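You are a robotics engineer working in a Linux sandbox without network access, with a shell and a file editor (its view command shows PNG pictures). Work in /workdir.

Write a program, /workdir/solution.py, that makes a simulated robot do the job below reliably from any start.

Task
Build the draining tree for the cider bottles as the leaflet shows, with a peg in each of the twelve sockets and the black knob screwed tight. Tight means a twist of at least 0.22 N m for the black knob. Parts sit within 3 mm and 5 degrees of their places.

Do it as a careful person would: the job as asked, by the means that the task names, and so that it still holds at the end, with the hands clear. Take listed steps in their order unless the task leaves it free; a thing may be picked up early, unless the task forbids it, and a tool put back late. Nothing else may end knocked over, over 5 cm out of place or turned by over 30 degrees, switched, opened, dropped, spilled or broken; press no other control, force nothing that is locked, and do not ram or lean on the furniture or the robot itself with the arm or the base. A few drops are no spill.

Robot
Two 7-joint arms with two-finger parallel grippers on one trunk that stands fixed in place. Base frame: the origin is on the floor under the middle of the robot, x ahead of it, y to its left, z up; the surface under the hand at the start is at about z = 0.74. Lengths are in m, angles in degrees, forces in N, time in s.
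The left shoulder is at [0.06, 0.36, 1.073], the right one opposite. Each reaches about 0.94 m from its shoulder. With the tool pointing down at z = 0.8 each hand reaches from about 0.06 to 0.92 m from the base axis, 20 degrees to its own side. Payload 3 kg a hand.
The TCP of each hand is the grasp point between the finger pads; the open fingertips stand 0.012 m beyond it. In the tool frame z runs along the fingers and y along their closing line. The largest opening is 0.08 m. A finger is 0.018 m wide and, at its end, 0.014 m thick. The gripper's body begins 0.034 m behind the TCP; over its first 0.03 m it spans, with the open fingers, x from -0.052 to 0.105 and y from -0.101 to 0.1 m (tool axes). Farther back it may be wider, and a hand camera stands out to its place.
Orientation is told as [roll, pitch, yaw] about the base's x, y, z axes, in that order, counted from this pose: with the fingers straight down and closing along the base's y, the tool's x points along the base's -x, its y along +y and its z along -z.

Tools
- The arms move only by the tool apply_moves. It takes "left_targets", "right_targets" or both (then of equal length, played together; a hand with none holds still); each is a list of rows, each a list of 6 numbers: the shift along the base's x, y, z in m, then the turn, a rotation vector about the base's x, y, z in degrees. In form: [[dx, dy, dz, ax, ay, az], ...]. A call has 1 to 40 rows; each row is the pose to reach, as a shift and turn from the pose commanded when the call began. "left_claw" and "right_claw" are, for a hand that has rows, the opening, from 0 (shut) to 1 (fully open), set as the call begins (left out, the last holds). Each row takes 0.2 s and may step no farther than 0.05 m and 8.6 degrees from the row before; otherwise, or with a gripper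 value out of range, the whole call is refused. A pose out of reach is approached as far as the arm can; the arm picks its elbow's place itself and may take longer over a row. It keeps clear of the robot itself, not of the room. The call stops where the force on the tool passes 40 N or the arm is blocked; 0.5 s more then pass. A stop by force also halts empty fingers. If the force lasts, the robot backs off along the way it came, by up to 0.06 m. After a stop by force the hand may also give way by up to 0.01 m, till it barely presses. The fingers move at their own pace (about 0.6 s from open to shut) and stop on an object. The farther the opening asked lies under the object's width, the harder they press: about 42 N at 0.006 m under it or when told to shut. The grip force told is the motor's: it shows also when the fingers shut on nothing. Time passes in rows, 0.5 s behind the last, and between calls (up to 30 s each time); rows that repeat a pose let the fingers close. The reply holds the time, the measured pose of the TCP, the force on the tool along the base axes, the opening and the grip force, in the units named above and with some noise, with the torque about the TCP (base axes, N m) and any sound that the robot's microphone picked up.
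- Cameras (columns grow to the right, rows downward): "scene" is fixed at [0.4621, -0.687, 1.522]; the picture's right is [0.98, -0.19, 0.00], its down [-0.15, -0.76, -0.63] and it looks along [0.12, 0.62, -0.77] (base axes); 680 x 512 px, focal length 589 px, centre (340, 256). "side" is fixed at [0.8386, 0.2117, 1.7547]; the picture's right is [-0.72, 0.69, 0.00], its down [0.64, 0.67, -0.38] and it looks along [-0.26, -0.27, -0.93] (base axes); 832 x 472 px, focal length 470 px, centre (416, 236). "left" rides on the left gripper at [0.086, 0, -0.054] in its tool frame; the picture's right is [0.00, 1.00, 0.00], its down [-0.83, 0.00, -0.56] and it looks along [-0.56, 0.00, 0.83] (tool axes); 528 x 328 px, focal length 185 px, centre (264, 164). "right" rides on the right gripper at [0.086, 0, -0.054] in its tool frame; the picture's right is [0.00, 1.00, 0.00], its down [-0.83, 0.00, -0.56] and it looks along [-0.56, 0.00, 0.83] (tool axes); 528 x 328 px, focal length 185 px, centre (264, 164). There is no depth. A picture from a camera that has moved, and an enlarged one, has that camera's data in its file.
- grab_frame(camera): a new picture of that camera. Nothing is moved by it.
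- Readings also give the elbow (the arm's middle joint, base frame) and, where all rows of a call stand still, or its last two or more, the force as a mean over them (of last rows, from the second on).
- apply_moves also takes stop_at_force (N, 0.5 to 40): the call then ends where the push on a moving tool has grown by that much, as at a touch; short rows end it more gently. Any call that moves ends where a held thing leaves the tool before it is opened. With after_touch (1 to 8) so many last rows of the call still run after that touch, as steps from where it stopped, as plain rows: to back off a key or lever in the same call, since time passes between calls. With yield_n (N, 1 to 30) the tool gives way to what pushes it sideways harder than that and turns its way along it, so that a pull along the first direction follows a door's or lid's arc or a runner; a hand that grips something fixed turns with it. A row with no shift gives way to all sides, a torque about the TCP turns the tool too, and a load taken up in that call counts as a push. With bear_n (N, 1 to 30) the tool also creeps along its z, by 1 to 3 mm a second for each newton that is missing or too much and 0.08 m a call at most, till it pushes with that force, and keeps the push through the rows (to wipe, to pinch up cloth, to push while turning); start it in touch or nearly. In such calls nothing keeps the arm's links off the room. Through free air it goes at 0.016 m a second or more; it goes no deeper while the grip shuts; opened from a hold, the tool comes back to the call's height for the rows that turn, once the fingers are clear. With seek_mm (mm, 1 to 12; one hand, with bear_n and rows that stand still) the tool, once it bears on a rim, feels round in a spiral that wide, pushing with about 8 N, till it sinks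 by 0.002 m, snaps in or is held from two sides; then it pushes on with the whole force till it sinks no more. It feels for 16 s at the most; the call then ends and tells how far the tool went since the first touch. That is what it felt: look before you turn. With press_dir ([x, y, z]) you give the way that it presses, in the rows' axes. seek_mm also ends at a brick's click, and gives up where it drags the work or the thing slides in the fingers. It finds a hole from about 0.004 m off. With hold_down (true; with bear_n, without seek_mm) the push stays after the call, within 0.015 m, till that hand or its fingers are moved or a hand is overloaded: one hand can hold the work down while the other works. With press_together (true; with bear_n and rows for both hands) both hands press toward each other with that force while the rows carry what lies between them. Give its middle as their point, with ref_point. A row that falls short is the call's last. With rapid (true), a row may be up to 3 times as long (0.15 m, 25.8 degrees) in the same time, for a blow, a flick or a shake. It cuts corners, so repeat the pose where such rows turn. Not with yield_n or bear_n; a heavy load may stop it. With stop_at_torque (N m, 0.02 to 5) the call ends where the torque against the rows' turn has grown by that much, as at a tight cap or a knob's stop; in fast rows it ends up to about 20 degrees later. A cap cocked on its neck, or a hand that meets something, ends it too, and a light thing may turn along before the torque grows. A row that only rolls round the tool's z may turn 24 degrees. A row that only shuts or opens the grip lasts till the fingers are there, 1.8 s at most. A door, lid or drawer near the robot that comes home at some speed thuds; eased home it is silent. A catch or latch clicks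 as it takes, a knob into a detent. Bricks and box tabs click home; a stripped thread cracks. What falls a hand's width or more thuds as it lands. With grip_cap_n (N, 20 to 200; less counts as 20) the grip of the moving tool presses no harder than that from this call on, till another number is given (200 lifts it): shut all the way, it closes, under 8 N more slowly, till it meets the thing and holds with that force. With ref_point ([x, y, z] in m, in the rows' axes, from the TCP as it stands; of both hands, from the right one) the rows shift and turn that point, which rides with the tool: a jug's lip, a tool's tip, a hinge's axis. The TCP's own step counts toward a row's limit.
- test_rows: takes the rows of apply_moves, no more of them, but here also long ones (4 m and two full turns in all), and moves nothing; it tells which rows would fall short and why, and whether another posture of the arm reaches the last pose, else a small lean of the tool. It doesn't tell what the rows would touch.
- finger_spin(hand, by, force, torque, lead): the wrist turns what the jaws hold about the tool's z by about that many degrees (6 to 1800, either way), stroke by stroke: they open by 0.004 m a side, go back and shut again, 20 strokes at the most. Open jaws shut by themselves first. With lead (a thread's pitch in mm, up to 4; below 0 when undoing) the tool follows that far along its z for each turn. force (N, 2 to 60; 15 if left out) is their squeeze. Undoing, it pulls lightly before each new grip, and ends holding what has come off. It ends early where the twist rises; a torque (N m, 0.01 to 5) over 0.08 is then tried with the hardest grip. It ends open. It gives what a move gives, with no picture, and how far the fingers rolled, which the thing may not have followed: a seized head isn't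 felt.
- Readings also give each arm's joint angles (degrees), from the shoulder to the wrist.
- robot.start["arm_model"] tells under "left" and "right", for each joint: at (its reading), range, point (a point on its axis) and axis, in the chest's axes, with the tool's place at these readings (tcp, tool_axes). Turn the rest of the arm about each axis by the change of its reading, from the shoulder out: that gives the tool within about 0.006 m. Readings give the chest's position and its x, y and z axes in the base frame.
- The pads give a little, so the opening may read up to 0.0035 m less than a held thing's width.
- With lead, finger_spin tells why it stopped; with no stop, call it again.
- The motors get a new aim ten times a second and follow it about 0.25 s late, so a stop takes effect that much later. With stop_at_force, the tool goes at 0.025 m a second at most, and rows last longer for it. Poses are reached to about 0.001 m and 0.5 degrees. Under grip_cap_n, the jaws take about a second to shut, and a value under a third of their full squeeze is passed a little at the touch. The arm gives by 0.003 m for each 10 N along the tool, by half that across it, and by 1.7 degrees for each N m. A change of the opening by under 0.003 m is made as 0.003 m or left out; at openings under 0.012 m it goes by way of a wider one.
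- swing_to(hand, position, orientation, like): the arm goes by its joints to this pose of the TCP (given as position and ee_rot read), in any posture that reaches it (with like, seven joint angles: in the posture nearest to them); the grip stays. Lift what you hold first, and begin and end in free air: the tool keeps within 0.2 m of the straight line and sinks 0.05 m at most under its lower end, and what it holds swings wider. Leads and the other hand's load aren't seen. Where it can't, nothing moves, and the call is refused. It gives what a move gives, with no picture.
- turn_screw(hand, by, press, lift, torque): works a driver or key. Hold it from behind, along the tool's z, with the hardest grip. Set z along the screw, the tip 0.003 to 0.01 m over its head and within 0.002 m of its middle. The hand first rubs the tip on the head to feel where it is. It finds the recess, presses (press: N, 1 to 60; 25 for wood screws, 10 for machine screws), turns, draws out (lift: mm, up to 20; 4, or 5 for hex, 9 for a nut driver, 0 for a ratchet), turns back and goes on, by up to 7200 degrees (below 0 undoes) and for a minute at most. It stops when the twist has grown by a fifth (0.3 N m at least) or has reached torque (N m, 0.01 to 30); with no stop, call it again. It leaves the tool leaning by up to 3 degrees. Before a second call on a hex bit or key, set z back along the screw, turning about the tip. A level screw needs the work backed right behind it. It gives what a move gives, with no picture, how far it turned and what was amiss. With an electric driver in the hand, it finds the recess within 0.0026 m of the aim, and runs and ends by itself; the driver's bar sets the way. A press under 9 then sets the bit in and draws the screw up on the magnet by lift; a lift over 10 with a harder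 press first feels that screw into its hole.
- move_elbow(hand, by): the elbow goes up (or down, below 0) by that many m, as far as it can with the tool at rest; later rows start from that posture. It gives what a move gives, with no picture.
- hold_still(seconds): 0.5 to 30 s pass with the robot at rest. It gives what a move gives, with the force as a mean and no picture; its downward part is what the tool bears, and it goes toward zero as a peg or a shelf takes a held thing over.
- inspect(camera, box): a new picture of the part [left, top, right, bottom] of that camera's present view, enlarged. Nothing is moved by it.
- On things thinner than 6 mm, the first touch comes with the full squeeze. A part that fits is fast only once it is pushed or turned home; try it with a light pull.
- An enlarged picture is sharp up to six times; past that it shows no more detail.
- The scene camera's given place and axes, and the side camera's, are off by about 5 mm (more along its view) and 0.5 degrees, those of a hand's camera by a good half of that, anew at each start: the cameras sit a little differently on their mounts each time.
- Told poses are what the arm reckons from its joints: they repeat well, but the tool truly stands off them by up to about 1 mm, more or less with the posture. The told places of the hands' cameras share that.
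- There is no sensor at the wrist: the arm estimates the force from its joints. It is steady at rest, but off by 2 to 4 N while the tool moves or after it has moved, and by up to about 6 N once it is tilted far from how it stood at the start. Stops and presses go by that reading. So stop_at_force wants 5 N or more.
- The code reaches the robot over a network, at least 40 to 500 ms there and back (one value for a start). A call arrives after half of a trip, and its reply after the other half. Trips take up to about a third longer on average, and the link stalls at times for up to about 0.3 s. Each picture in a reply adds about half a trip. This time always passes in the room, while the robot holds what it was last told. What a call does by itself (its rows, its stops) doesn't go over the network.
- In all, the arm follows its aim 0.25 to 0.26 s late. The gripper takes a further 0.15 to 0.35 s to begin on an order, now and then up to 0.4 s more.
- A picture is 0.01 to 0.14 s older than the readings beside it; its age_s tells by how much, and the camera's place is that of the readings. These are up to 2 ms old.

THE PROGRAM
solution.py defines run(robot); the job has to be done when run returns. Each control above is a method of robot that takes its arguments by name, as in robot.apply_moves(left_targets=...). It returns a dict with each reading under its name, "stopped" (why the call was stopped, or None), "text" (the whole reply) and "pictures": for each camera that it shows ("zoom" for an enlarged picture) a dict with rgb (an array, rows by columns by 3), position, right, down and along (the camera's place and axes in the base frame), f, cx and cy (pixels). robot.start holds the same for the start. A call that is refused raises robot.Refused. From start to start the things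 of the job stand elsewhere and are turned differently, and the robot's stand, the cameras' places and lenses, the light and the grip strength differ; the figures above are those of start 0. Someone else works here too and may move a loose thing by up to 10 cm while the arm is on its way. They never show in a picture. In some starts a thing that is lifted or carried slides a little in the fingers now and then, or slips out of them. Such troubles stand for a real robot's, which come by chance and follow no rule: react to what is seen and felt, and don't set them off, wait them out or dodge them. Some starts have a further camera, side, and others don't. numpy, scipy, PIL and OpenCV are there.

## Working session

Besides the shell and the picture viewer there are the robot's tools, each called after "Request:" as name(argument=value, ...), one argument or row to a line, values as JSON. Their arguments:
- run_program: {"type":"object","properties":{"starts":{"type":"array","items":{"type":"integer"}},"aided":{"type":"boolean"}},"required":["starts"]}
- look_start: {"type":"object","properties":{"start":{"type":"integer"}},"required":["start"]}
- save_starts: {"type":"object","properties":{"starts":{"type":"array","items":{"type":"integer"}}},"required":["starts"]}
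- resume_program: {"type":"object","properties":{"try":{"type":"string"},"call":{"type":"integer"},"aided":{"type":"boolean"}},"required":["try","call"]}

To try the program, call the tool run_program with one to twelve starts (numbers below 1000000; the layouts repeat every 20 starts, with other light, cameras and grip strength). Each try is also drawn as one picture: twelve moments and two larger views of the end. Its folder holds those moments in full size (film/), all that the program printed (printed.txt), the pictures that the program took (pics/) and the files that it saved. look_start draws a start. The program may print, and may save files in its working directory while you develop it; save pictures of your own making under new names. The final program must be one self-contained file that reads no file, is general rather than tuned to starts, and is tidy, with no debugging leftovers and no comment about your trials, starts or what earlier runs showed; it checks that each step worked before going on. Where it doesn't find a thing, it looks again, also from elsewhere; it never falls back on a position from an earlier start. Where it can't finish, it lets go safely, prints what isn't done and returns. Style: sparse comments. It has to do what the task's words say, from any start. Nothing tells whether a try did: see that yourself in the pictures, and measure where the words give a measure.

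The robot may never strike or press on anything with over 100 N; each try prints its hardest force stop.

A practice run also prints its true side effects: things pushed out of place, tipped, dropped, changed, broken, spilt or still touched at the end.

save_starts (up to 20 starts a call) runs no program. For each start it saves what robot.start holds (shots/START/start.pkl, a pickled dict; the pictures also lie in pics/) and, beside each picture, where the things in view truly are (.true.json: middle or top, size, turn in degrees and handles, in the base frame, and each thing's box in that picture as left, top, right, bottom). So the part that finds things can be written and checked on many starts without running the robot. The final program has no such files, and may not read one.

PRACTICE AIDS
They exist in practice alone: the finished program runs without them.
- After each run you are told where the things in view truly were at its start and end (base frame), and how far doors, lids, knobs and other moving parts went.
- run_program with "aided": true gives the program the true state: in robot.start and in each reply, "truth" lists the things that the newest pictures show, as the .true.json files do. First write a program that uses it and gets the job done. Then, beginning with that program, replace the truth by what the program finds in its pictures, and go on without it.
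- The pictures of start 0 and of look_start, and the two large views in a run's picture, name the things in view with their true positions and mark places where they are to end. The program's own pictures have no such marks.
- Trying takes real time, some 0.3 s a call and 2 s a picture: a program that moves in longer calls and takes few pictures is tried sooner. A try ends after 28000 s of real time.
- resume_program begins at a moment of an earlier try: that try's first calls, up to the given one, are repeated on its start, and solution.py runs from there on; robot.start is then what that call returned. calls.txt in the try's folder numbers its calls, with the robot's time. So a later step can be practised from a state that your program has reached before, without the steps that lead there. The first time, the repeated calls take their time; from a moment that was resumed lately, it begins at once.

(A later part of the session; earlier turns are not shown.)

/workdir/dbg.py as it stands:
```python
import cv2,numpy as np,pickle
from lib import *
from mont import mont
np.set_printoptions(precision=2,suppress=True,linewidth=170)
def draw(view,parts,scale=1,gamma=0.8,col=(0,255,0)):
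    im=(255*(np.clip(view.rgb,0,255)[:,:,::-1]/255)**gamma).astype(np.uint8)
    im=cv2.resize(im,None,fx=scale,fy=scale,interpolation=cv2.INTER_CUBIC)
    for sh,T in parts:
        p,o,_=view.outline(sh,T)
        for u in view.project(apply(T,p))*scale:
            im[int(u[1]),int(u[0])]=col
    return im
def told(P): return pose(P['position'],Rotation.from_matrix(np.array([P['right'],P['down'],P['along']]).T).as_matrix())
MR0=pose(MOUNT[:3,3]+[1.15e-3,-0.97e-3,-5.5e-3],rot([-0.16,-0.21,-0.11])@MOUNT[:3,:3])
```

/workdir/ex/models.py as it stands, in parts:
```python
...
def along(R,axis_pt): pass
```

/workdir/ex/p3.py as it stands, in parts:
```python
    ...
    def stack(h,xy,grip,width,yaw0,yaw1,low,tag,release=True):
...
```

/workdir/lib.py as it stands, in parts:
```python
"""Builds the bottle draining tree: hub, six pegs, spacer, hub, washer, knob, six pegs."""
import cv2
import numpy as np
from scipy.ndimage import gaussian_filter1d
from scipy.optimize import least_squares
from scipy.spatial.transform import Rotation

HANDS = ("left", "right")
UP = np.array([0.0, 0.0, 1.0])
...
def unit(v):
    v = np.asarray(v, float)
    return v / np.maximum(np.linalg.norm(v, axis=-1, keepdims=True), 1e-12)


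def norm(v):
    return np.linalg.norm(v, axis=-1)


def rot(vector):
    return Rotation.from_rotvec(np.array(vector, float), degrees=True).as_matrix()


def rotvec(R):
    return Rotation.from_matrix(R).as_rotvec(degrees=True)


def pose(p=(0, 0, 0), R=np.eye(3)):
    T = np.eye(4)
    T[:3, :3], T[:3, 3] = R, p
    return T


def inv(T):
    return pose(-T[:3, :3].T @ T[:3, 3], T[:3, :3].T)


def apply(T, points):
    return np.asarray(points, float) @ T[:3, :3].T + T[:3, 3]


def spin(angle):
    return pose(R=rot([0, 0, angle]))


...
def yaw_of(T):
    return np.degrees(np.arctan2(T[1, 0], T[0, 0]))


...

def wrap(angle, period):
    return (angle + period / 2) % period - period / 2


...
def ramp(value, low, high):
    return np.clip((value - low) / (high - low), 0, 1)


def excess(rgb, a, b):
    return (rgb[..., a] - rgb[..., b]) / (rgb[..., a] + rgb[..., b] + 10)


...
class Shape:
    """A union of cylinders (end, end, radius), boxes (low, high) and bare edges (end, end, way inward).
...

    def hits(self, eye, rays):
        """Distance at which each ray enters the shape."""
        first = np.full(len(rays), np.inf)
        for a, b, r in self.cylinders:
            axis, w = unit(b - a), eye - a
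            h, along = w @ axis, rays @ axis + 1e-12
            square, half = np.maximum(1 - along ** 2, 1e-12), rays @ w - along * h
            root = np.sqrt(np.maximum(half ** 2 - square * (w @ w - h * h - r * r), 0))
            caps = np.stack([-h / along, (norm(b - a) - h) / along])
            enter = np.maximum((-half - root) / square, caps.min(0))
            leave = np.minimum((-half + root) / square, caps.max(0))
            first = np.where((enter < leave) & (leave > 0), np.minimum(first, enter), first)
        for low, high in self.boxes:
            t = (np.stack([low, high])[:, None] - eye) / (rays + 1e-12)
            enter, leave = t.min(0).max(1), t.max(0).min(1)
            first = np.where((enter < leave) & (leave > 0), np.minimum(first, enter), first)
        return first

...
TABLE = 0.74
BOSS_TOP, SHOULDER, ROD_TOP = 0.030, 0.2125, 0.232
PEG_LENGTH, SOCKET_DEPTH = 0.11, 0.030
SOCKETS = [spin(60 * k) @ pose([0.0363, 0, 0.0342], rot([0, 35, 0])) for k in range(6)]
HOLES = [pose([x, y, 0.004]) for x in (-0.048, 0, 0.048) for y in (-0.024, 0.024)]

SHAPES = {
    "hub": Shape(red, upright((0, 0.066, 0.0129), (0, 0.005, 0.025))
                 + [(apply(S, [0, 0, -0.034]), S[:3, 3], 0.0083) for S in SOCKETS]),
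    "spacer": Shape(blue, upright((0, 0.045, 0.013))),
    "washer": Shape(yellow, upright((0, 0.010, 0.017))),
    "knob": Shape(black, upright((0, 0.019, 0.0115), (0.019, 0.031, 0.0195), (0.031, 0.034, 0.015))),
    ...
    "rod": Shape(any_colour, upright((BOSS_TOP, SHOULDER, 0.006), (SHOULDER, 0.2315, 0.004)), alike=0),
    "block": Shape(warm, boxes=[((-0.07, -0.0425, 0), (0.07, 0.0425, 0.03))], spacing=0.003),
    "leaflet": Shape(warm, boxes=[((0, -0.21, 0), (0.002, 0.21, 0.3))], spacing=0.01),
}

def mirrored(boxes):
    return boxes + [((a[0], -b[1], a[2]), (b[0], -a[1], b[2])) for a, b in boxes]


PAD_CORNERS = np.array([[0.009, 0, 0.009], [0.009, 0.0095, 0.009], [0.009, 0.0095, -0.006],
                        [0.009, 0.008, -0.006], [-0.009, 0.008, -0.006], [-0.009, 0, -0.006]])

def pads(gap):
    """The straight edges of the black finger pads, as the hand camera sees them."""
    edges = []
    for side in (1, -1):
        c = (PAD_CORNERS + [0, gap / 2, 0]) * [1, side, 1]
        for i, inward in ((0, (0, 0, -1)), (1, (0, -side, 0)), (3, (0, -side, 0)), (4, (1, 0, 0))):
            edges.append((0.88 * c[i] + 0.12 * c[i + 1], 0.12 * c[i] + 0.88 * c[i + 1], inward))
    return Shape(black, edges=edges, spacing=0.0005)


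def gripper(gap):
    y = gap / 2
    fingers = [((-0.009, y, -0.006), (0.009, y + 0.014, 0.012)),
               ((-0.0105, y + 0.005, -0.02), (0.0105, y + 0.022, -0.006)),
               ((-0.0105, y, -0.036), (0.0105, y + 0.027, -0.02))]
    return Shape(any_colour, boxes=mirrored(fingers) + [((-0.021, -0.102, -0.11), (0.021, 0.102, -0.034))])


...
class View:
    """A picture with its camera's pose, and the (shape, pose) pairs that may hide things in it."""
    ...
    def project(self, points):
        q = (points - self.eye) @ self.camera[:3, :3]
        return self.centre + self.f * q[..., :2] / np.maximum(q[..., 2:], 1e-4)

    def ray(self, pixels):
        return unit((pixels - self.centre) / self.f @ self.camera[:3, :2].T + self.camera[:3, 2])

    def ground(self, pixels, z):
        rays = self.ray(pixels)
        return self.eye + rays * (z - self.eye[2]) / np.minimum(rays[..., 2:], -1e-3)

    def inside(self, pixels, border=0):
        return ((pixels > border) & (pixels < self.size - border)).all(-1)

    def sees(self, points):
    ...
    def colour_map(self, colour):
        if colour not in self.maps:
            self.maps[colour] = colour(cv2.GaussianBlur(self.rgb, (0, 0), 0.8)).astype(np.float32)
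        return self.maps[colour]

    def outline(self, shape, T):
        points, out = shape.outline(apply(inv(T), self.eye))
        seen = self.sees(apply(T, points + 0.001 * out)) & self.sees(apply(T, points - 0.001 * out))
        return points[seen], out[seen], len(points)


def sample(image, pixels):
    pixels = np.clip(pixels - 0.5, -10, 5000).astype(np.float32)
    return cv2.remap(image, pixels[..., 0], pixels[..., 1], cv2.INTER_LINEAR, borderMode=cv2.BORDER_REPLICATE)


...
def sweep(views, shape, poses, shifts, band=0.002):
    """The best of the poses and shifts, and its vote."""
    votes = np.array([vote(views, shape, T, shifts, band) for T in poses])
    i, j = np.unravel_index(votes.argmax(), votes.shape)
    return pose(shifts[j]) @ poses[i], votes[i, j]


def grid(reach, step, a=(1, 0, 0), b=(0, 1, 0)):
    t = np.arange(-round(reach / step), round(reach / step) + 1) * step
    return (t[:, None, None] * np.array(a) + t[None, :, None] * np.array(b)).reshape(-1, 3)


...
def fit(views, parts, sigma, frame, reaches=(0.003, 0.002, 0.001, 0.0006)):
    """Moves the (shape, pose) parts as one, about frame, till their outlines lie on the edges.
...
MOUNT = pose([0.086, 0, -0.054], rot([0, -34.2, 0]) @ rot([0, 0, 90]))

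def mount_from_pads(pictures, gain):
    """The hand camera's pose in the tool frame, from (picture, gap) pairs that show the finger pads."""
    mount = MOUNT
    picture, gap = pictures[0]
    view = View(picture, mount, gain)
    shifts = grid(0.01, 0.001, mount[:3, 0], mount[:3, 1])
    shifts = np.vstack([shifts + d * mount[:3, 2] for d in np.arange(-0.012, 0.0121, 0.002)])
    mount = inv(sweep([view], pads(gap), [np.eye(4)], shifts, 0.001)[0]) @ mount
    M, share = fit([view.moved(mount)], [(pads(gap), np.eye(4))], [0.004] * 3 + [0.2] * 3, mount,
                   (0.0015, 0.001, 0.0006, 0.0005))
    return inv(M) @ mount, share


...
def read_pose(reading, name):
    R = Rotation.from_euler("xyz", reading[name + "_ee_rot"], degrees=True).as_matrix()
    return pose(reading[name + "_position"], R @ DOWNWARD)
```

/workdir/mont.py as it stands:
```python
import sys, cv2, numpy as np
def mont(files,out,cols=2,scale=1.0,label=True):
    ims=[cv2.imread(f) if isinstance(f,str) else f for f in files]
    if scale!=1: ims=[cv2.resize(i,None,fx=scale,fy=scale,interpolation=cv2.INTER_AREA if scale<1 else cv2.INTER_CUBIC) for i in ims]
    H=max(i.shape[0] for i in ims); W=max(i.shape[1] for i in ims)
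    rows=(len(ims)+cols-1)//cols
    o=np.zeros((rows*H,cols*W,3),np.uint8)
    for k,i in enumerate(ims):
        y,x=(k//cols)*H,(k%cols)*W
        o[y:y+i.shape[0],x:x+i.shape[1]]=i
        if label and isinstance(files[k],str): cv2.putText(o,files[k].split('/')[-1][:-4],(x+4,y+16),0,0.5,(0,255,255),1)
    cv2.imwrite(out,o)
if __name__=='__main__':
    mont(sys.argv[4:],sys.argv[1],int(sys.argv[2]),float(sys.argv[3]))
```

```bash
cd /workdir; python3 - <<'E'
s=open('src/b_shapes.py').read()
a=s.index("PAD_CORNERS = "); b=s.index("def pads(gap)")
s=s[:a]+'''PAD_CORNERS = np.array([[8.7, 0, 9.0], [8.7, 9.33, 9.0], [8.7, 9.33, -6.05],
                        [8.7, 8.17, -6.05], [-8.7, 8.17, -6.05], [-8.7, 0, -6.05]]) / 1000


'''+s[b:]
open('src/b_shapes.py','w').write(s)
s=open('src/c_vision.py').read()
a=s.index("def mount_from_pads")
s=s[:a]+'''def mount_from_pads(picture, gap, gain):
    """The hand camera's pose in the tool frame, and how well the finger pads bear it out."""
    view = View(picture, MOUNT, gain)
    flat = grid(0.01, 0.001, MOUNT[:3, 0], MOUNT[:3, 1])
    shifts = np.vstack([flat + d * MOUNT[:3, 2] for d in np.arange(-0.012, 0.0121, 0.0015)])
    T, _ = sweep([view], pads(gap), [np.eye(4)], shifts, 0.001)
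    M, share = fit([view], [(pads(gap), T)], [0.003] * 3 + [0.2] * 3, MOUNT, (0.0015, 0.001, 0.0006, 0.0005))
    return inv(M @ T) @ MOUNT, share
'''
open('src/c_vision.py','w').write(s)
E
cat src/a_math.py src/b_shapes.py src/c_vision.py src/k_kin.py > lib.py
cat > t6.py <<'E'
from dbg import *
import time
L=[l for l in pickle.load(open('runs/005_start0/log.pkl','rb')) if 'finger' in l['tag'] and l['cam']=='right']
def show(l,h):
    m,s=mount_from_pads(l['pic'],l['state'][h+'_finger_gap'],1.0); return f"{(m-MOUNT)[:3,3]*1000} {rotvec(m[:3,:3]@MOUNT[:3,:3].T)} {s:.2f}"
for l in L: print(show(l,'right'))
for s in range(20,30):
    L=pickle.load(open(f'runs/007_start{s}/log.pkl','rb'))
    for h in HANDS:
        sv=[l for l in L if l['tag']=='survey' and l['cam']==h][0]['pic']['rgb'].astype(np.float32)
        t=sv[excess(sv,2,0)>0.08]
        print(s,h[0],*[show(l,h) for l in L if l['tag']=='fingers' and l['cam']==h],np.median(t,0))
E
time python3 t6.py
```

```text
[ 0.18 -0.58 -5.18] [-0.1  -0.03  0.05] 1.00
[ 0.13 -0.57 -5.26] [-0.11 -0.01  0.06] 0.93
[ 0.46 -0.48 -5.6 ] [-0.05  0.03  0.07] 1.00
20 l [-1.22  0.8  -2.79] [-0.14 -0.05  0.14] 1.00 [-1.55  0.83 -2.98] [ 0.07  0.03 -0.  ] 0.99 [ 99. 118. 130.]
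20 r [-0.17  1.92 -1.16] [-0.04 -0.03 -0.02] 1.00 [-0.18  2.07 -1.37] [-0.    0.02  0.01] 1.00 [106. 128. 140.]
21 l [ 2.77 -2.93  1.67] [-0.11  0.02  0.05] 0.99 [ 2.69 -2.72  1.45] [0.07 0.07 0.02] 1.00 [ 99. 116. 121.]
21 r [-3.42 -0.76  2.75] [-0.07 -0.02 -0.04] 1.00 [-3.81 -0.89  2.76] [-0.13  0.03 -0.01] 0.99 [ 98. 115. 120.]
22 l [-0.39  0.19  1.97] [0.01 0.   0.05] 0.98 [-0.52  0.31  1.77] [0.04 0.07 0.07] 0.91 [80. 92. 99.]
22 r [-1.29 -0.86 -3.09] [ 0.24 -0.04 -0.1 ] 1.00 [-1.48 -0.83 -3.35] [-0.09  0.03  0.06] 0.92 [ 86. 100. 109.]
23 l [-1.22 -0.11  1.12] [ 0.17 -0.03 -0.1 ] 0.83 [-1.3  -0.18  0.83] [ 0.03 -0.02  0.  ] 0.82 [67.  73.5 82. ]
23 r [-3.96  1.04  3.88] [ 0.08 -0.   -0.02] 0.96 [-4.22  1.02  3.8 ] [-0.14  0.    0.05] 0.84 [37. 45. 59.]
24 l [ 0.72  1.83 -5.22] [ 0.15 -0.01 -0.12] 1.00 [ 0.83  1.72 -5.39] [ 0.02  0.01 -0.07] 1.00 [ 80.  93. 104.]
24 r [ 1.44 -1.28 -2.03] [ 0.   -0.01 -0.03] 0.98 [ 1.4  -1.16 -2.23] [ 0.02 -0.   -0.  ] 0.86 [ 93. 109. 122.]
25 l [ 0.25 -0.34 -1.69] [ 0.2  -0.01 -0.07] 1.00 [ 0.16 -0.33 -1.84] [ 0.09  0.05 -0.03] 1.00 [ 83.  96. 105.]
25 r [ 0.07 -0.29 -0.62] [-0.15 -0.03  0.01] 1.00 [ 0.06 -0.35 -0.87] [-0.1   0.02  0.01] 0.96 [ 84.  95. 103.]
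26 l [-1.23 -2.09 -2.88] [ 0.12 -0.02 -0.04] 0.95 [-1.59 -2.2  -2.78] [ 0.07 -0.   -0.07] 0.99 [ 78.  92. 105.]
26 r [-1.36  0.59  2.6 ] [ 0.01  0.   -0.02] 0.98 [-1.85  0.51  2.68] [-0.06  0.04 -0.01] 1.00 [ 78.  93. 103.]
27 l [-1.68  2.21  1.63] [-0.15 -0.01  0.05] 0.99 [-1.57  2.26  1.31] [ 0.06  0.03 -0.01] 0.99 [ 72.  88. 100.]
27 r [-4.02 -1.11  3.01] [ 0.21  0.01 -0.07] 1.00 [-4.09 -1.17  2.9 ] [ 0.01  0.01 -0.03] 0.97 [ 94. 107. 116.]
28 l [ 0.31  2.09 -0.45] [-0.03 -0.06  0.08] 1.00 [ 0.15  1.94 -0.52] [-0.03 -0.04  0.03] 1.00 [ 96. 109. 115.]
28 r [-2.02  1.31  1.29] [-0.19 -0.04  0.13] 0.99 [-2.03  1.43  1.06] [-0.1   0.01  0.1 ] 0.96 [ 93. 106. 113.]
29 l [-3.3  -0.32 -0.71] [-0.   -0.06  0.09] 0.99 [-3.68 -0.33 -0.94] [ 0.01 -0.    0.1 ] 0.73 [ 91. 101. 108.]
29 r [ 4.2  -2.74 -6.67] [-0.    0.    0.02] 0.74 [ 4.02 -2.69 -6.95] [ 0.   -0.01  0.04] 0.77 [72. 81. 87.]
real	0m4.236s
user	0m3.771s
sys	0m0.770s
```

```bash
cd /workdir; cat >> dbg.py <<'E'
TABLE_RGB=np.array([85,105,118.])
def tgain(v):
    g=grid(0.2,0.02,(1,0,0),(0,2,0))+[0.65,0,0.74]; g=g[v.sees(g)]; px=sample(v.rgb,v.project(g)[None])[0]
    e=excess(px,2,0); return TABLE_RGB/np.median(px[e>=np.median(e)],0)
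def survey(s):
    L=pickle.load(open(f'runs/007_start{s}/log.pkl','rb')); V=[]
    for l in L:
        if l['tag']!='survey': continue
        h=l['cam']
        if h in HANDS:
            f=[k for k in L if k['tag']=='fingers' and k['cam']==h][0]; T=read_pose(l['state'],h)
            g=tgain(View(l['pic'],T@MOUNT,1,[(gripper(0.08),T)]))
            m,_=mount_from_pads(f['pic'],0.08,g); V.append(View(l['pic'],T@m,g,[(gripper(0.08),T)]))
        else: V.append(View(l['pic'],told(l['pic']),tgain(View(l['pic'],told(l['pic'])))))
    return V
E
cat > t7.py <<'E'
from dbg import *
ims=[]
for s in (20,21,22,23,27,29):
    V=survey(s)
    X,Y=np.meshgrid(np.arange(0.15,1.25,0.005),np.arange(-0.75,0.9,0.005),indexing='ij'); P=np.stack([X,Y,X*0+0.74],-1)
    I=[sample(v.rgb,v.project(P))*v.inside(v.project(P))[...,None] for v in V]
    im=np.where((Y>0.04)[...,None],I[0],I[1]); im=np.hstack([im,I[2]]).clip(0,255).astype(np.uint8)[:,:,::-1].copy()
    im[10::20,::4]=(0,255,0); im[::4,10:330:20]=(0,255,0); ims.append(im)
mont(ims,'v/s.png',2)
E
python3 t7.py
```

```text
(no output)
```

View /workdir/v/s.png

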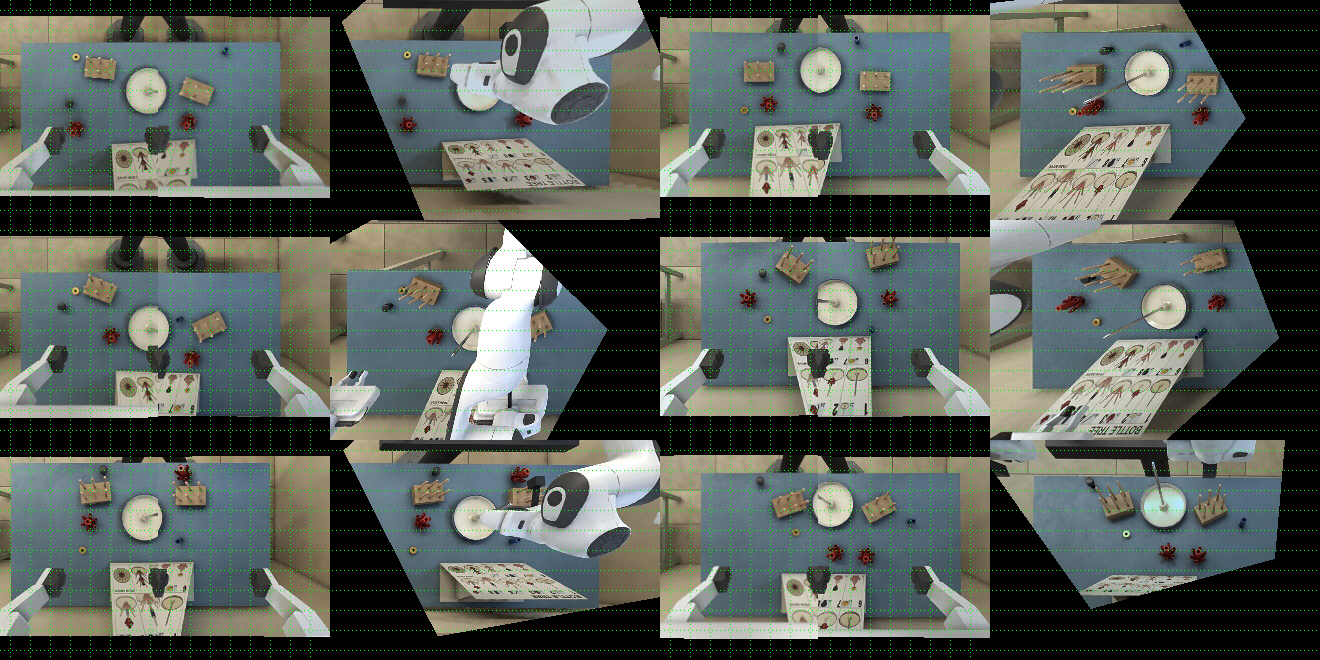

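```bash
cd /workdir; cat > t7.py <<'E'
from dbg import *
S=pickle.load(open('shots/0/start.pkl','rb')); v=View(S['pictures']['scene'],told(S['pictures']['scene']))
a,b=v.ground(np.array([[440,131.],[530,290]]),0.74); print(a*1000,b*1000,norm(a-b))
n=unit(a-b); r=v.ray(np.array([679,152.])); t=((b-v.eye)@n)/(r@n); top=v.eye+t*r; print(top*1000,norm((top-b)[:2]),top[2]-0.74, v.ground(np.array([634,266.]),0.74)*1000)
L=[l for l in pickle.load(open('runs/005_start0/log.pkl','rb')) if l['tag']=='block']
V=[View(l['pic'],read_pose(l['state'],'right')@MR0,1,[(gripper(l['state']['right_finger_gap']),read_pose(l['state'],'right'))]) for l in L]
T=pose([0.4954,-0.2506,0.74])@spin(-96.16)
for d in [(0.07,0.0425,0.03),(0.07,0.044,0.03),(0.068,0.044,0.03),(0.069,0.045,0.03),(0.07,0.046,0.03),(0.068,0.042,0.03),(0.066,0.042,0.03),(0.072,0.042,0.03),(0.07,0.042,0.03)]:
    sh=Shape(warm,boxes=[((-d[0],-d[1],0),d)],spacing=0.003)
    M,q=fit(V,[(sh,T)],[0.003,0.003,1e-4,0.01,0.01,3],T); print(d,(M@T)[:3,3]*1000,round(yaw_of(M@T),2),round(q,2))
mont([draw(v,[(sh,T)]+[(SHAPES['peg'],T@H) for H in HOLES]) for v in V],'v/s.png',3)
E
python3 t7.py
```

```text
[849.29 228.7  740.  ] [ 874.34 -189.56  740.  ] 0.4190107579116964
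[1018.12 -180.95 1002.81] 0.14404204491849398 0.2628129408732607 [1066.32 -175.62  740.  ]
(0.07, 0.0425, 0.03) [ 493.67 -250.41  740.05] -96.31 0.53
(0.07, 0.044, 0.03) [ 495.32 -250.81  740.08] -96.22 0.74
(0.068, 0.044, 0.03) [ 495.63 -248.06  740.03] -96.22 0.64
(0.069, 0.045, 0.03) [ 495.73 -251.7   739.99] -96.35 0.44
(0.07, 0.046, 0.03) [ 497.12 -250.77  740.04] -96.35 0.56
(0.068, 0.042, 0.03) [ 493.   -252.61  740.02] -96.23 0.44
(0.066, 0.042, 0.03) [ 493.76 -245.82  740.  ] -96.26 0.44
(0.072, 0.042, 0.03) [ 493.11 -251.7   740.  ] -96.27 0.49
(0.07, 0.042, 0.03) [ 493.18 -250.37  740.05] -96.31 0.53
```

View /workdir/v/s.png

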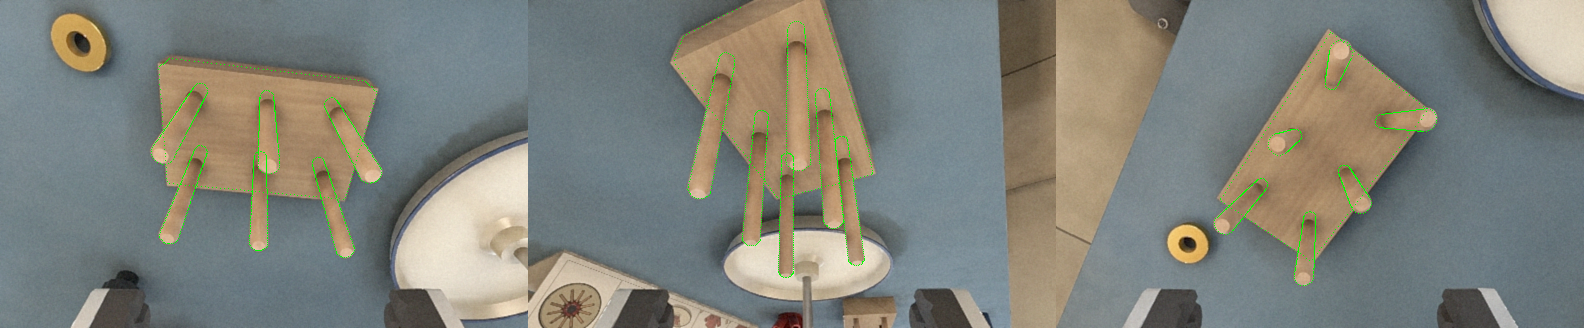

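```bash
cd /workdir; python3 - <<'E'
s=open('src/a_math.py').read()
s=s.replace("from scipy.optimize import least_squares\n","from scipy.spatial import cKDTree\n")
s=s.replace("import cv2\n","from collections import namedtuple\nfrom functools import cached_property\n\nimport cv2\n")
s=s.replace('''def wrap(angle, period):''','''def along(direction, distances):
    """Shifts by each of the distances, as poses."""
    return np.array([pose(np.asarray(direction) * d) for d in distances])


def wrap(angle, period):''')
open('src/a_math.py','w').write(s)
s=open('src/b_shapes.py').read()
s=s.replace('''    def hits(self, eye, rays):''','''    @cached_property
    def balls(self):
        """Rows of (x, y, z, radius) that stand for the shape as an obstacle."""
        rows = []
        for a, b, r in self.cylinders:
            axis, length = unit(b - a), norm(b - a)
            e1 = unit(np.cross(axis, [0.3, 1, 0]))
            t = np.linspace(0, 2 * np.pi, int(1000 * r) + 2, endpoint=False)[:, None]
            ring = r * (np.cos(t) * e1 + np.sin(t) * np.cross(axis, e1))
            steps = int(length / 0.007) + 2
            if r < 0.01:
                rows += [[*(a + d * axis), r] for d in np.linspace(r, length - r, steps)]
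            for centre in np.linspace(a, b, 2 if r < 0.01 else steps):
                rows += [[*p, 0] for p in centre + ring]
        for low, high in self.boxes:
            ticks = [np.linspace(a, b, int((b - a) / (4 * self.spacing)) + 2) for a, b in zip(low, high)]
            rows += [[*p, 0] for p in np.stack(np.meshgrid(*ticks), -1).reshape(-1, 3)]
        for a, b, inward in self.edges:
            rows += [[*(p + k * inward), 0.015] for p in np.linspace(a, b, 12) for k in np.linspace(0, 1, 6)]
        return np.array(rows)

    def hits(self, eye, rays):''')
s=s.replace("along = w @ axis, rays @ axis","rate = w @ axis, rays @ axis").replace("1 - along ** 2","1 - rate ** 2").replace("rays @ w - along * h","rays @ w - rate * h").replace("[-h / along, (norm(b - a) - h) / along]","[-h / rate, (norm(b - a) - h) / rate]")
s=s.replace('''    "block": Shape(warm, boxes=[((-0.07, -0.0425, 0), (0.07, 0.0425, 0.03))], spacing=0.003),
    "leaflet": Shape(warm, boxes=[((0, -0.21, 0), (0.002, 0.21, 0.3))], spacing=0.01),
''','''    "block": Shape(warm, boxes=[((-0.07, -0.044, 0), (0.07, 0.044, 0.03))], spacing=0.003),
    "leaflet": Shape(warm, boxes=[((-0.001, -0.21, 0), (0.001, 0.21, 0.3))], spacing=0.005),
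''')
s=s.replace('''        for a, b, inward in self.edges:
            rows += [[*(p + k * inward), 0.015] for p in np.linspace(a, b, 12) for k in np.linspace(0, 1, 6)]
''','')
s=s.replace("PEG_LENGTH, SOCKET_DEPTH = 0.11, 0.030\n","PEG_LENGTH, SOCKET_DEPTH = 0.11, 0.030\nLEAFLET_LEAN = pose(R=rot([0, 28.5, 0]))\n")
s=s.replace('''    return Shape(any_colour, boxes=mirrored(fingers) + [((-0.021, -0.102, -0.11), (0.021, 0.102, -0.034))])
''','''    body = [((-0.021, -0.102, -0.11), (0.021, 0.102, -0.034)),
            ((-0.052, -0.015, -0.081), (-0.021, 0.015, -0.044)),
            ((0.021, -0.009, -0.102), (0.078, 0.009, -0.064)),
            ((-0.046, -0.046, -0.26), (0.046, 0.046, -0.105)),
            ((-0.04, -0.1, -0.155), (0.04, 0.1, -0.1))]
    return Shape(any_colour, boxes=mirrored(fingers) + body)


class Thing:
    """Something on the table; base is the block or the dish that carries it."""

    def __init__(self, kind, T, base=None):
        self.kind, self.shape, self.T, self.base = kind, SHAPES[kind], T, base

    @property
    def points(self):
        return apply(self.T, self.shape.balls[:, :3])
''')
open('src/b_shapes.py','w').write(s)
s=open('src/c_vision.py').read()
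s=s.replace('''def sample(image, pixels):''','''    def coverage(self, colour):
        """The colour map, and which of its pixels aren't hidden."""
        if "open" not in self.maps:
            pixels = np.stack(np.meshgrid(*[np.arange(2, n, 4.0) for n in self.size]), -1)
            points = self.ground(pixels.reshape(-1, 2), TABLE + 0.002)
            seen = self.sees(points).reshape(pixels.shape[:2]).astype(np.float32)
            self.maps["open"] = cv2.resize(cv2.erode(seen, np.ones((3, 3))), tuple(self.size))
        return self.colour_map(colour), self.maps["open"]


def sample(image, pixels):''').replace("len(points)\n\n\n    def coverage","len(points)\n\n    def coverage")
s+='''

# ---------------------------------------------------------------- searching the table

CELL = 0.004
FLOOR = np.stack(np.meshgrid(np.arange(0.15, 1.2, CELL), np.arange(-0.8, 0.85, CELL), [0.0], indexing="ij"), -1)[:, :, 0]
TABLE_COLOUR = np.array([85.0, 105.0, 118.0])

# height and radius of the patch of colour, yaws to try, width of the band across the outline
Looks = namedtuple("Looks", "height radius yaws band")
LOOKS = {
    "dish": Looks(0.02, 0.105, [0], 0.006),
    "block": Looks(0.03, 0.05, range(0, 180, 6), 0.004),
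    "hub": Looks(0.03, 0.03, range(0, 60, 10), 0.003),
    "spacer": Looks(0.025, 0.014, [0], 0.003),
    "washer": Looks(0.008, 0.016, [0], 0.003),
    "knob": Looks(0.025, 0.019, [0], 0.003),
}


def table_colour(rgb):
    return ramp(excess(rgb, 2, 0), 0.03, 0.08)


def white_balance(view):
    points = grid(0.2, 0.02, (1, 0, 0), (0, 2, 0)) + [0.65, 0, TABLE]
    rgb = sample(view.rgb, view.project(points[view.sees(points)])[None])[0]
    cool = excess(rgb, 2, 0)
    return TABLE_COLOUR / np.median(rgb[cool >= np.median(cool)], 0)


def plan_view(views, colour, height):
    """The colour's strength over the table's cells, as far as the views show them."""
    total, weight = 0, 1e-3
    for view in views:
        pixels = view.project(FLOOR + (TABLE + height) * UP)
        strength, seen = (sample(m, pixels) for m in view.coverage(colour))
        seen *= view.inside(pixels)
        total, weight = total + strength * seen, weight + seen
    return total / weight


def table_bounds(views):
    top = plan_view(views, table_colour, 0) > 0.5
    rows, columns = (np.flatnonzero(n > 0.25 * n.max()) for n in (top.sum(1), top.sum(0)))
    return FLOOR[rows[0], columns[0], :2], FLOOR[rows[-1], columns[-1], :2]


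def patches(views, colour, height, radius, allowed, count):
    """Centres of the strongest patches of that colour and size."""
    strength = plan_view(views, colour, height).astype(np.float32)
    sigma = 0.6 * radius / CELL
    peaks = cv2.GaussianBlur(strength, (0, 0), sigma) - cv2.GaussianBlur(strength, (0, 0), 1.7 * sigma)
    peaks *= allowed
    for _ in range(count):
        best = np.unravel_index(peaks.argmax(), peaks.shape)
        if peaks[best] < 0.03:
            return
        yield FLOOR[best] + TABLE * UP
        peaks *= norm(FLOOR - FLOOR[best]) > 1.2 * radius


def search(views, kind, allowed, count=5):
    """Places where a thing of that kind may stand, as (vote, pose), the likeliest first."""
    shape, looks, found = SHAPES[kind], LOOKS[kind], []
    for centre in patches(views, shape.colour, looks.height, looks.radius, allowed, count):
        shifts = grid(0.012 + looks.radius / 3, looks.band * 0.7)
        T, score = sweep(views, shape, [pose(centre) @ spin(a) for a in looks.yaws], shifts, looks.band)
        found.append((score, T))
    return sorted(found, key=lambda f: -f[0])


def search_leaflet(views):
    best, shape = (0, None), SHAPES["leaflet"]
    for x in np.arange(0.6, 1.1, 0.12):
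        for y in np.arange(-0.36, 0.4, 0.12):
            poses = [pose([x, y, TABLE]) @ spin(a) @ LEAFLET_LEAN for a in range(-20, 21, 5)]
            T, score = sweep(views, shape, poses, grid(0.06, 0.012), 0.012)
            best = max(best, (score, T), key=lambda f: f[0])
    return best
'''
open('src/c_vision.py','w').write(s)
E
cat src/a_math.py src/b_shapes.py src/c_vision.py src/k_kin.py > lib.py
cat > t8.py <<'E'
from dbg import *
import time
ims=[]
for s in range(20,30):
    V=survey(s)[:2]; t=time.time()
    lo,hi=table_bounds(V); ok=((FLOOR[...,:2]>lo)&(FLOOR[...,:2]<hi+[0.1,0])).all(-1)
    sc,T=search_leaflet(V); parts=[(SHAPES['leaflet'],T)]; out=f'{s} {lo} {hi} leaf {sc:.2f} t{time.time()-t:.1f}'
    for v in V: v.blockers+=parts; v.maps.pop('open')
    for k in LOOKS:
        f=search(V,k,ok); n=2 if k in('hub','block') else 1
        out+=f' | {k} '+' '.join(f'{a:.2f}' for a,_ in f[:n+1]); parts+=[(SHAPES[k],T) for _,T in f[:n]]
        if k=='dish':
            for v in V: v.blockers+=[(SHAPES['rod'],f[0][1])]
    print(out,f't{time.time()-t:.1f}')
    for v in V: v.blockers=v.blockers[:1]
    ims.append(draw(V[s%2],parts))
mont(ims,'v/s.png',3)
E
python3 t8.py
```

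```text
20 [ 0.36 -0.64] [1.05 0.64] leaf 0.99 t1.8 | dish 0.93 0.42 | block 0.64 0.63 0.39 | hub 0.46 0.45 0.38 | spacer 0.65 0.65 | washer 0.12 0.08 | knob 0.36 0.27 t4.0
21 [ 0.31 -0.6 ] [1.03 0.7 ] leaf 0.94 t1.8 | dish 0.86 0.23 | block 0.69 0.68 0.45 | hub 0.63 0.49 0.22 | spacer 0.52 0.52 | washer 0.19 | knob 0.72 0.32 t4.0
22 [ 0.41 -0.64] [1.09 0.65] leaf 0.92 t1.7 | dish 0.90 0.22 | block 0.71 0.59 0.57 | hub 0.61 0.52 0.23 | spacer 0.69 0.68 | washer 0.11 | knob 0.62 0.22 t4.1
23 [ 0.26 -0.54] [0.97 0.74] leaf 0.70 t2.3 | dish 0.87 0.31 | block 0.75 0.67 0.61 | hub 0.50 0.47 0.17 | spacer 0.62 0.62 | washer 0.13 | knob 0.68 0.37 t4.8
24 [ 0.31 -0.64] [1.03 0.64] leaf 0.94 t1.8 | dish 0.95 0.30 | block 0.77 0.71 0.58 | hub 0.48 0.44 0.31 | spacer 0.58 0.58 | washer 0.17 0.08 | knob 0.77 0.34 t4.2
25 [ 0.31 -0.55] [1.02 0.74] leaf 1.00 t1.9 | dish 0.96 0.37 | block 0.84 0.76 0.45 | hub 0.60 0.55 0.21 | spacer 0.74 0.71 | washer 0.16 0.09 | knob 0.64 0.36 t4.3
26 [ 0.24 -0.54] [0.82 0.74] leaf 0.84 t1.8 | dish 0.93 0.28 | block 0.87 0.60 0.40 | hub 0.67 0.65 0.26 | spacer 0.58 0.57 | washer 0.13 | knob 0.48 0.33 t4.4
27 [ 0.27 -0.69] [0.97 0.6 ] leaf 0.80 t1.9 | dish 0.96 0.22 | block 0.75 0.75 0.46 | hub 0.58 0.51 0.37 | spacer 0.68 0.67 | washer 0.17 | knob 0.57 0.32 t4.1
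28 [ 0.36 -0.54] [1.07 0.74] leaf 1.00 t1.7 | dish 0.91 0.32 | block 0.71 0.66 0.65 | hub 0.53 0.47 0.23 | spacer 0.73 0.65 | washer 0.13 0.09 | knob 0.62 0.40 t4.0
29 [ 0.32 -0.54] [1.03 0.75] leaf 0.94 t1.8 | dish 0.93 0.35 | block 0.69 0.69 0.44 | hub 0.57 0.51 0.23 | spacer 0.80 0.73 | washer 0.15 0.11 | knob 0.70 0.36 t4.1
```

View /workdir/v/s.png

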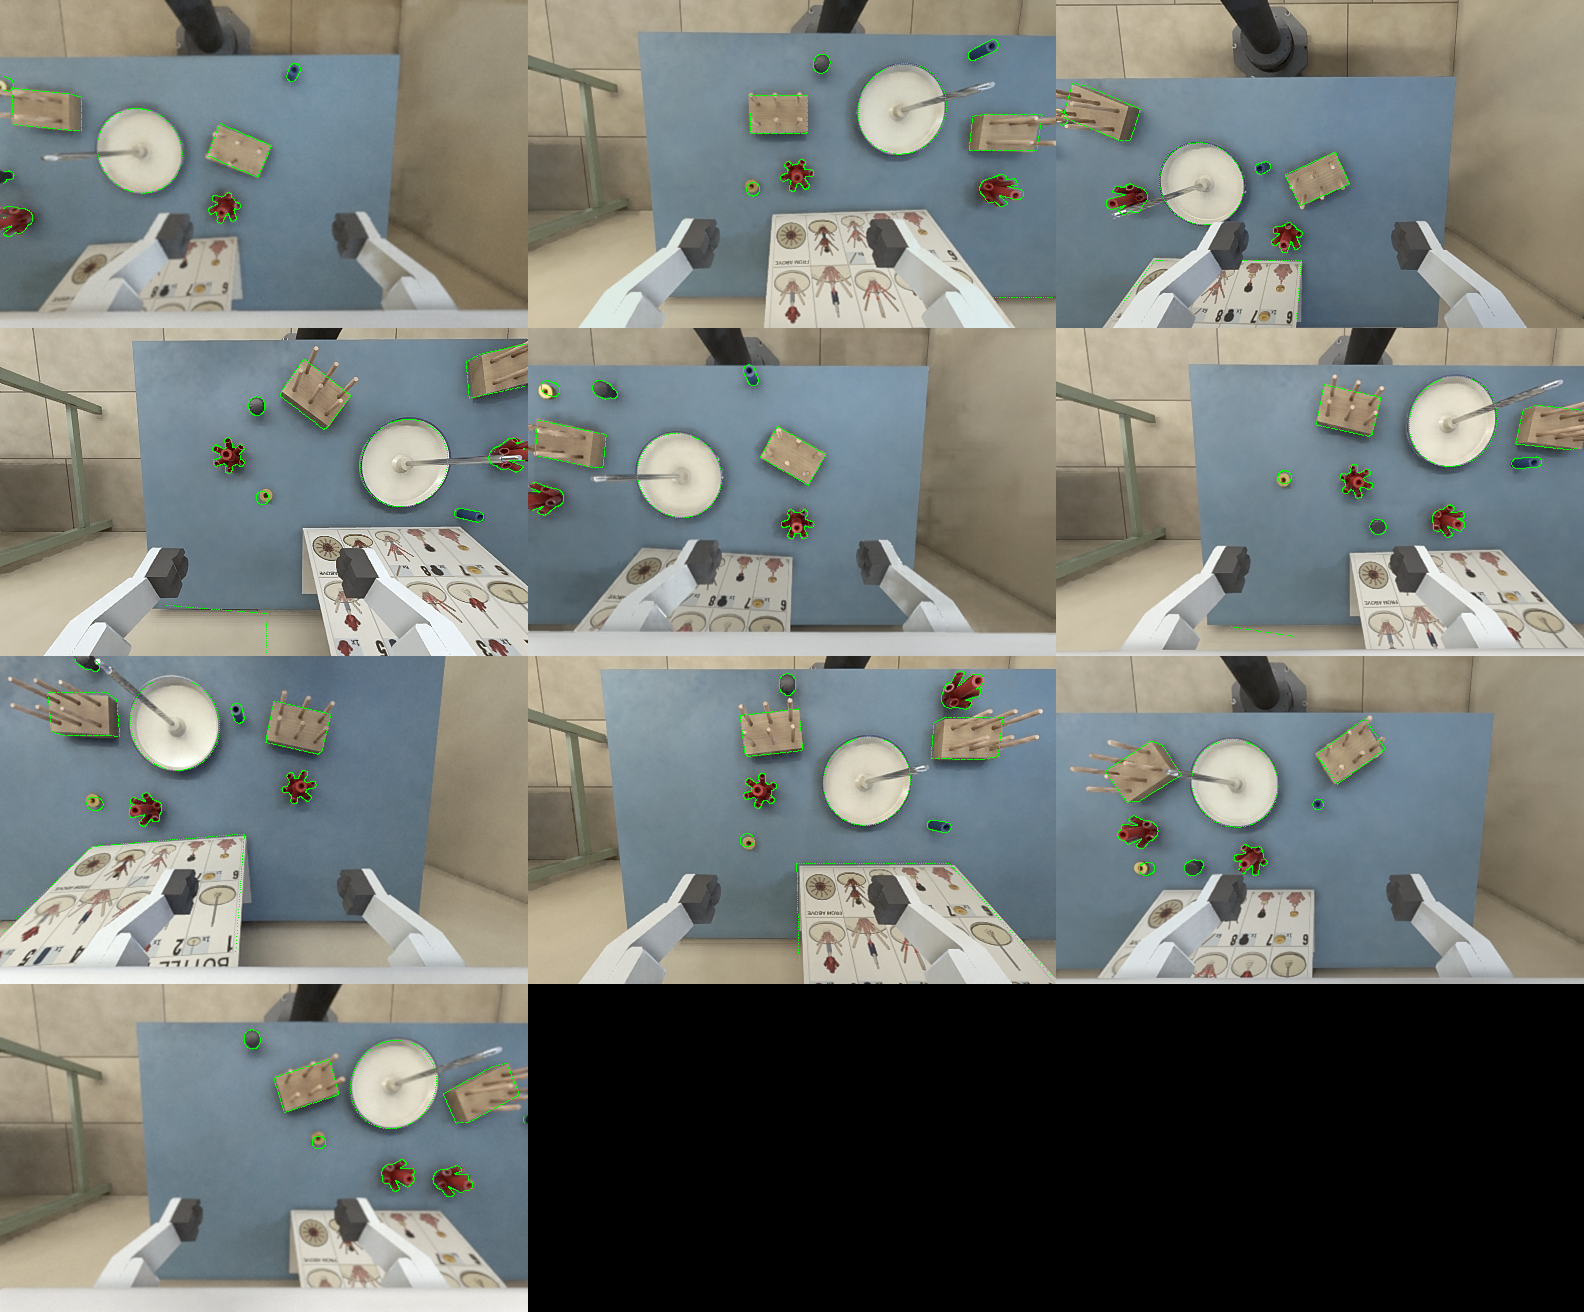

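```bash
cd /workdir; cat > t9.py <<'E'
from dbg import *
from collections import defaultdict
D=defaultdict(list)
def feats(p): 
    return np.stack([excess(p,0,1),excess(p,1,2),excess(p,0,2),(2*p[:,1]-p[:,0]-p[:,2])/(p.sum(1)+10),p.max(1)/100],1)
for s in range(20,30):
    V=survey(s)[:2]; lo,hi=table_bounds(V); ok=((FLOOR[...,:2]>lo)&(FLOOR[...,:2]<hi-[0.1,0])).all(-1)
    for k in list(LOOKS)+['table']:
        if k!='table':
            T=search(V,k,ok)[0][1]; sh=SHAPES[k]
        for v in V:
            if k=='table':
                px=v.rgb[::3,::3].reshape(-1,3); g=FLOOR[ok][::50]+[0,0,.74]; g=g[v.sees(g)]; px=sample(v.rgb,v.project(g)[None])[0]; px=px[excess(px,2,0)>0.02]
            else:
                uv=np.stack(np.meshgrid(np.arange(528)+.5,np.arange(328)+.5),-1).reshape(-1,2); B=inv(T)
                m=np.isfinite(sh.hits(apply(B,v.eye),v.ray(uv)@B[:3,:3].T)).reshape(328,528).astype(np.uint8); m=cv2.erode(m,np.ones((3,3)))
                px=v.rgb[m>0]
            if len(px)>20: D[k].append(np.percentile(feats(px),[20,50,80],axis=0))
print('rg gb rb green val: min of p20 | min,max of median | max of p80')
for k,a in D.items():
    a=np.array(a); print(k.ljust(7),a[:,0].min(0),a[:,1].min(0),a[:,1].max(0),a[:,2].max(0))
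E
python3 t9.py
```

```text
rg gb rb green val: min of p20 | min,max of median | max of p80
dish    [-0.    0.04  0.04  0.02  1.72] [0.   0.05 0.05 0.02 1.91] [0.02 0.06 0.08 0.03 2.28] [0.03 0.06 0.09 0.03 2.36]
block   [ 0.07  0.1   0.17 -0.    0.92] [0.07 0.11 0.18 0.   1.27] [0.09 0.14 0.22 0.02 1.61] [0.1  0.14 0.24 0.02 1.71]
hub     [ 0.18 -0.    0.18 -0.73  0.41] [ 0.44  0.02  0.47 -0.49  0.64] [ 0.59  0.08  0.67 -0.35  0.87] [ 0.77  0.17  0.82 -0.13  1.19]
spacer  [-0.26 -0.34 -0.55 -0.17  0.23] [-0.22 -0.22 -0.42 -0.08  0.54] [-0.07 -0.15 -0.26 -0.05  0.85] [-0.04 -0.09 -0.15 -0.03  1.29]
washer  [-0.07 -0.03 -0.1  -0.01  0.59] [-0.    0.11  0.15  0.01  0.95] [0.1  0.27 0.37 0.09 1.64] [0.13 0.41 0.52 0.12 2.46]
knob    [-0.08 -0.06 -0.12 -0.02  0.21] [-0.06 -0.02 -0.07 -0.    0.27] [0.   0.01 0.02 0.03 0.67] [0.02 0.03 0.04 0.04 1.08]
table   [-0.11 -0.08 -0.19  0.01  1.02] [-0.11 -0.06 -0.17  0.02  1.11] [-0.09 -0.04 -0.13  0.03  1.24] [-0.07 -0.03 -0.11  0.03  1.42]
```

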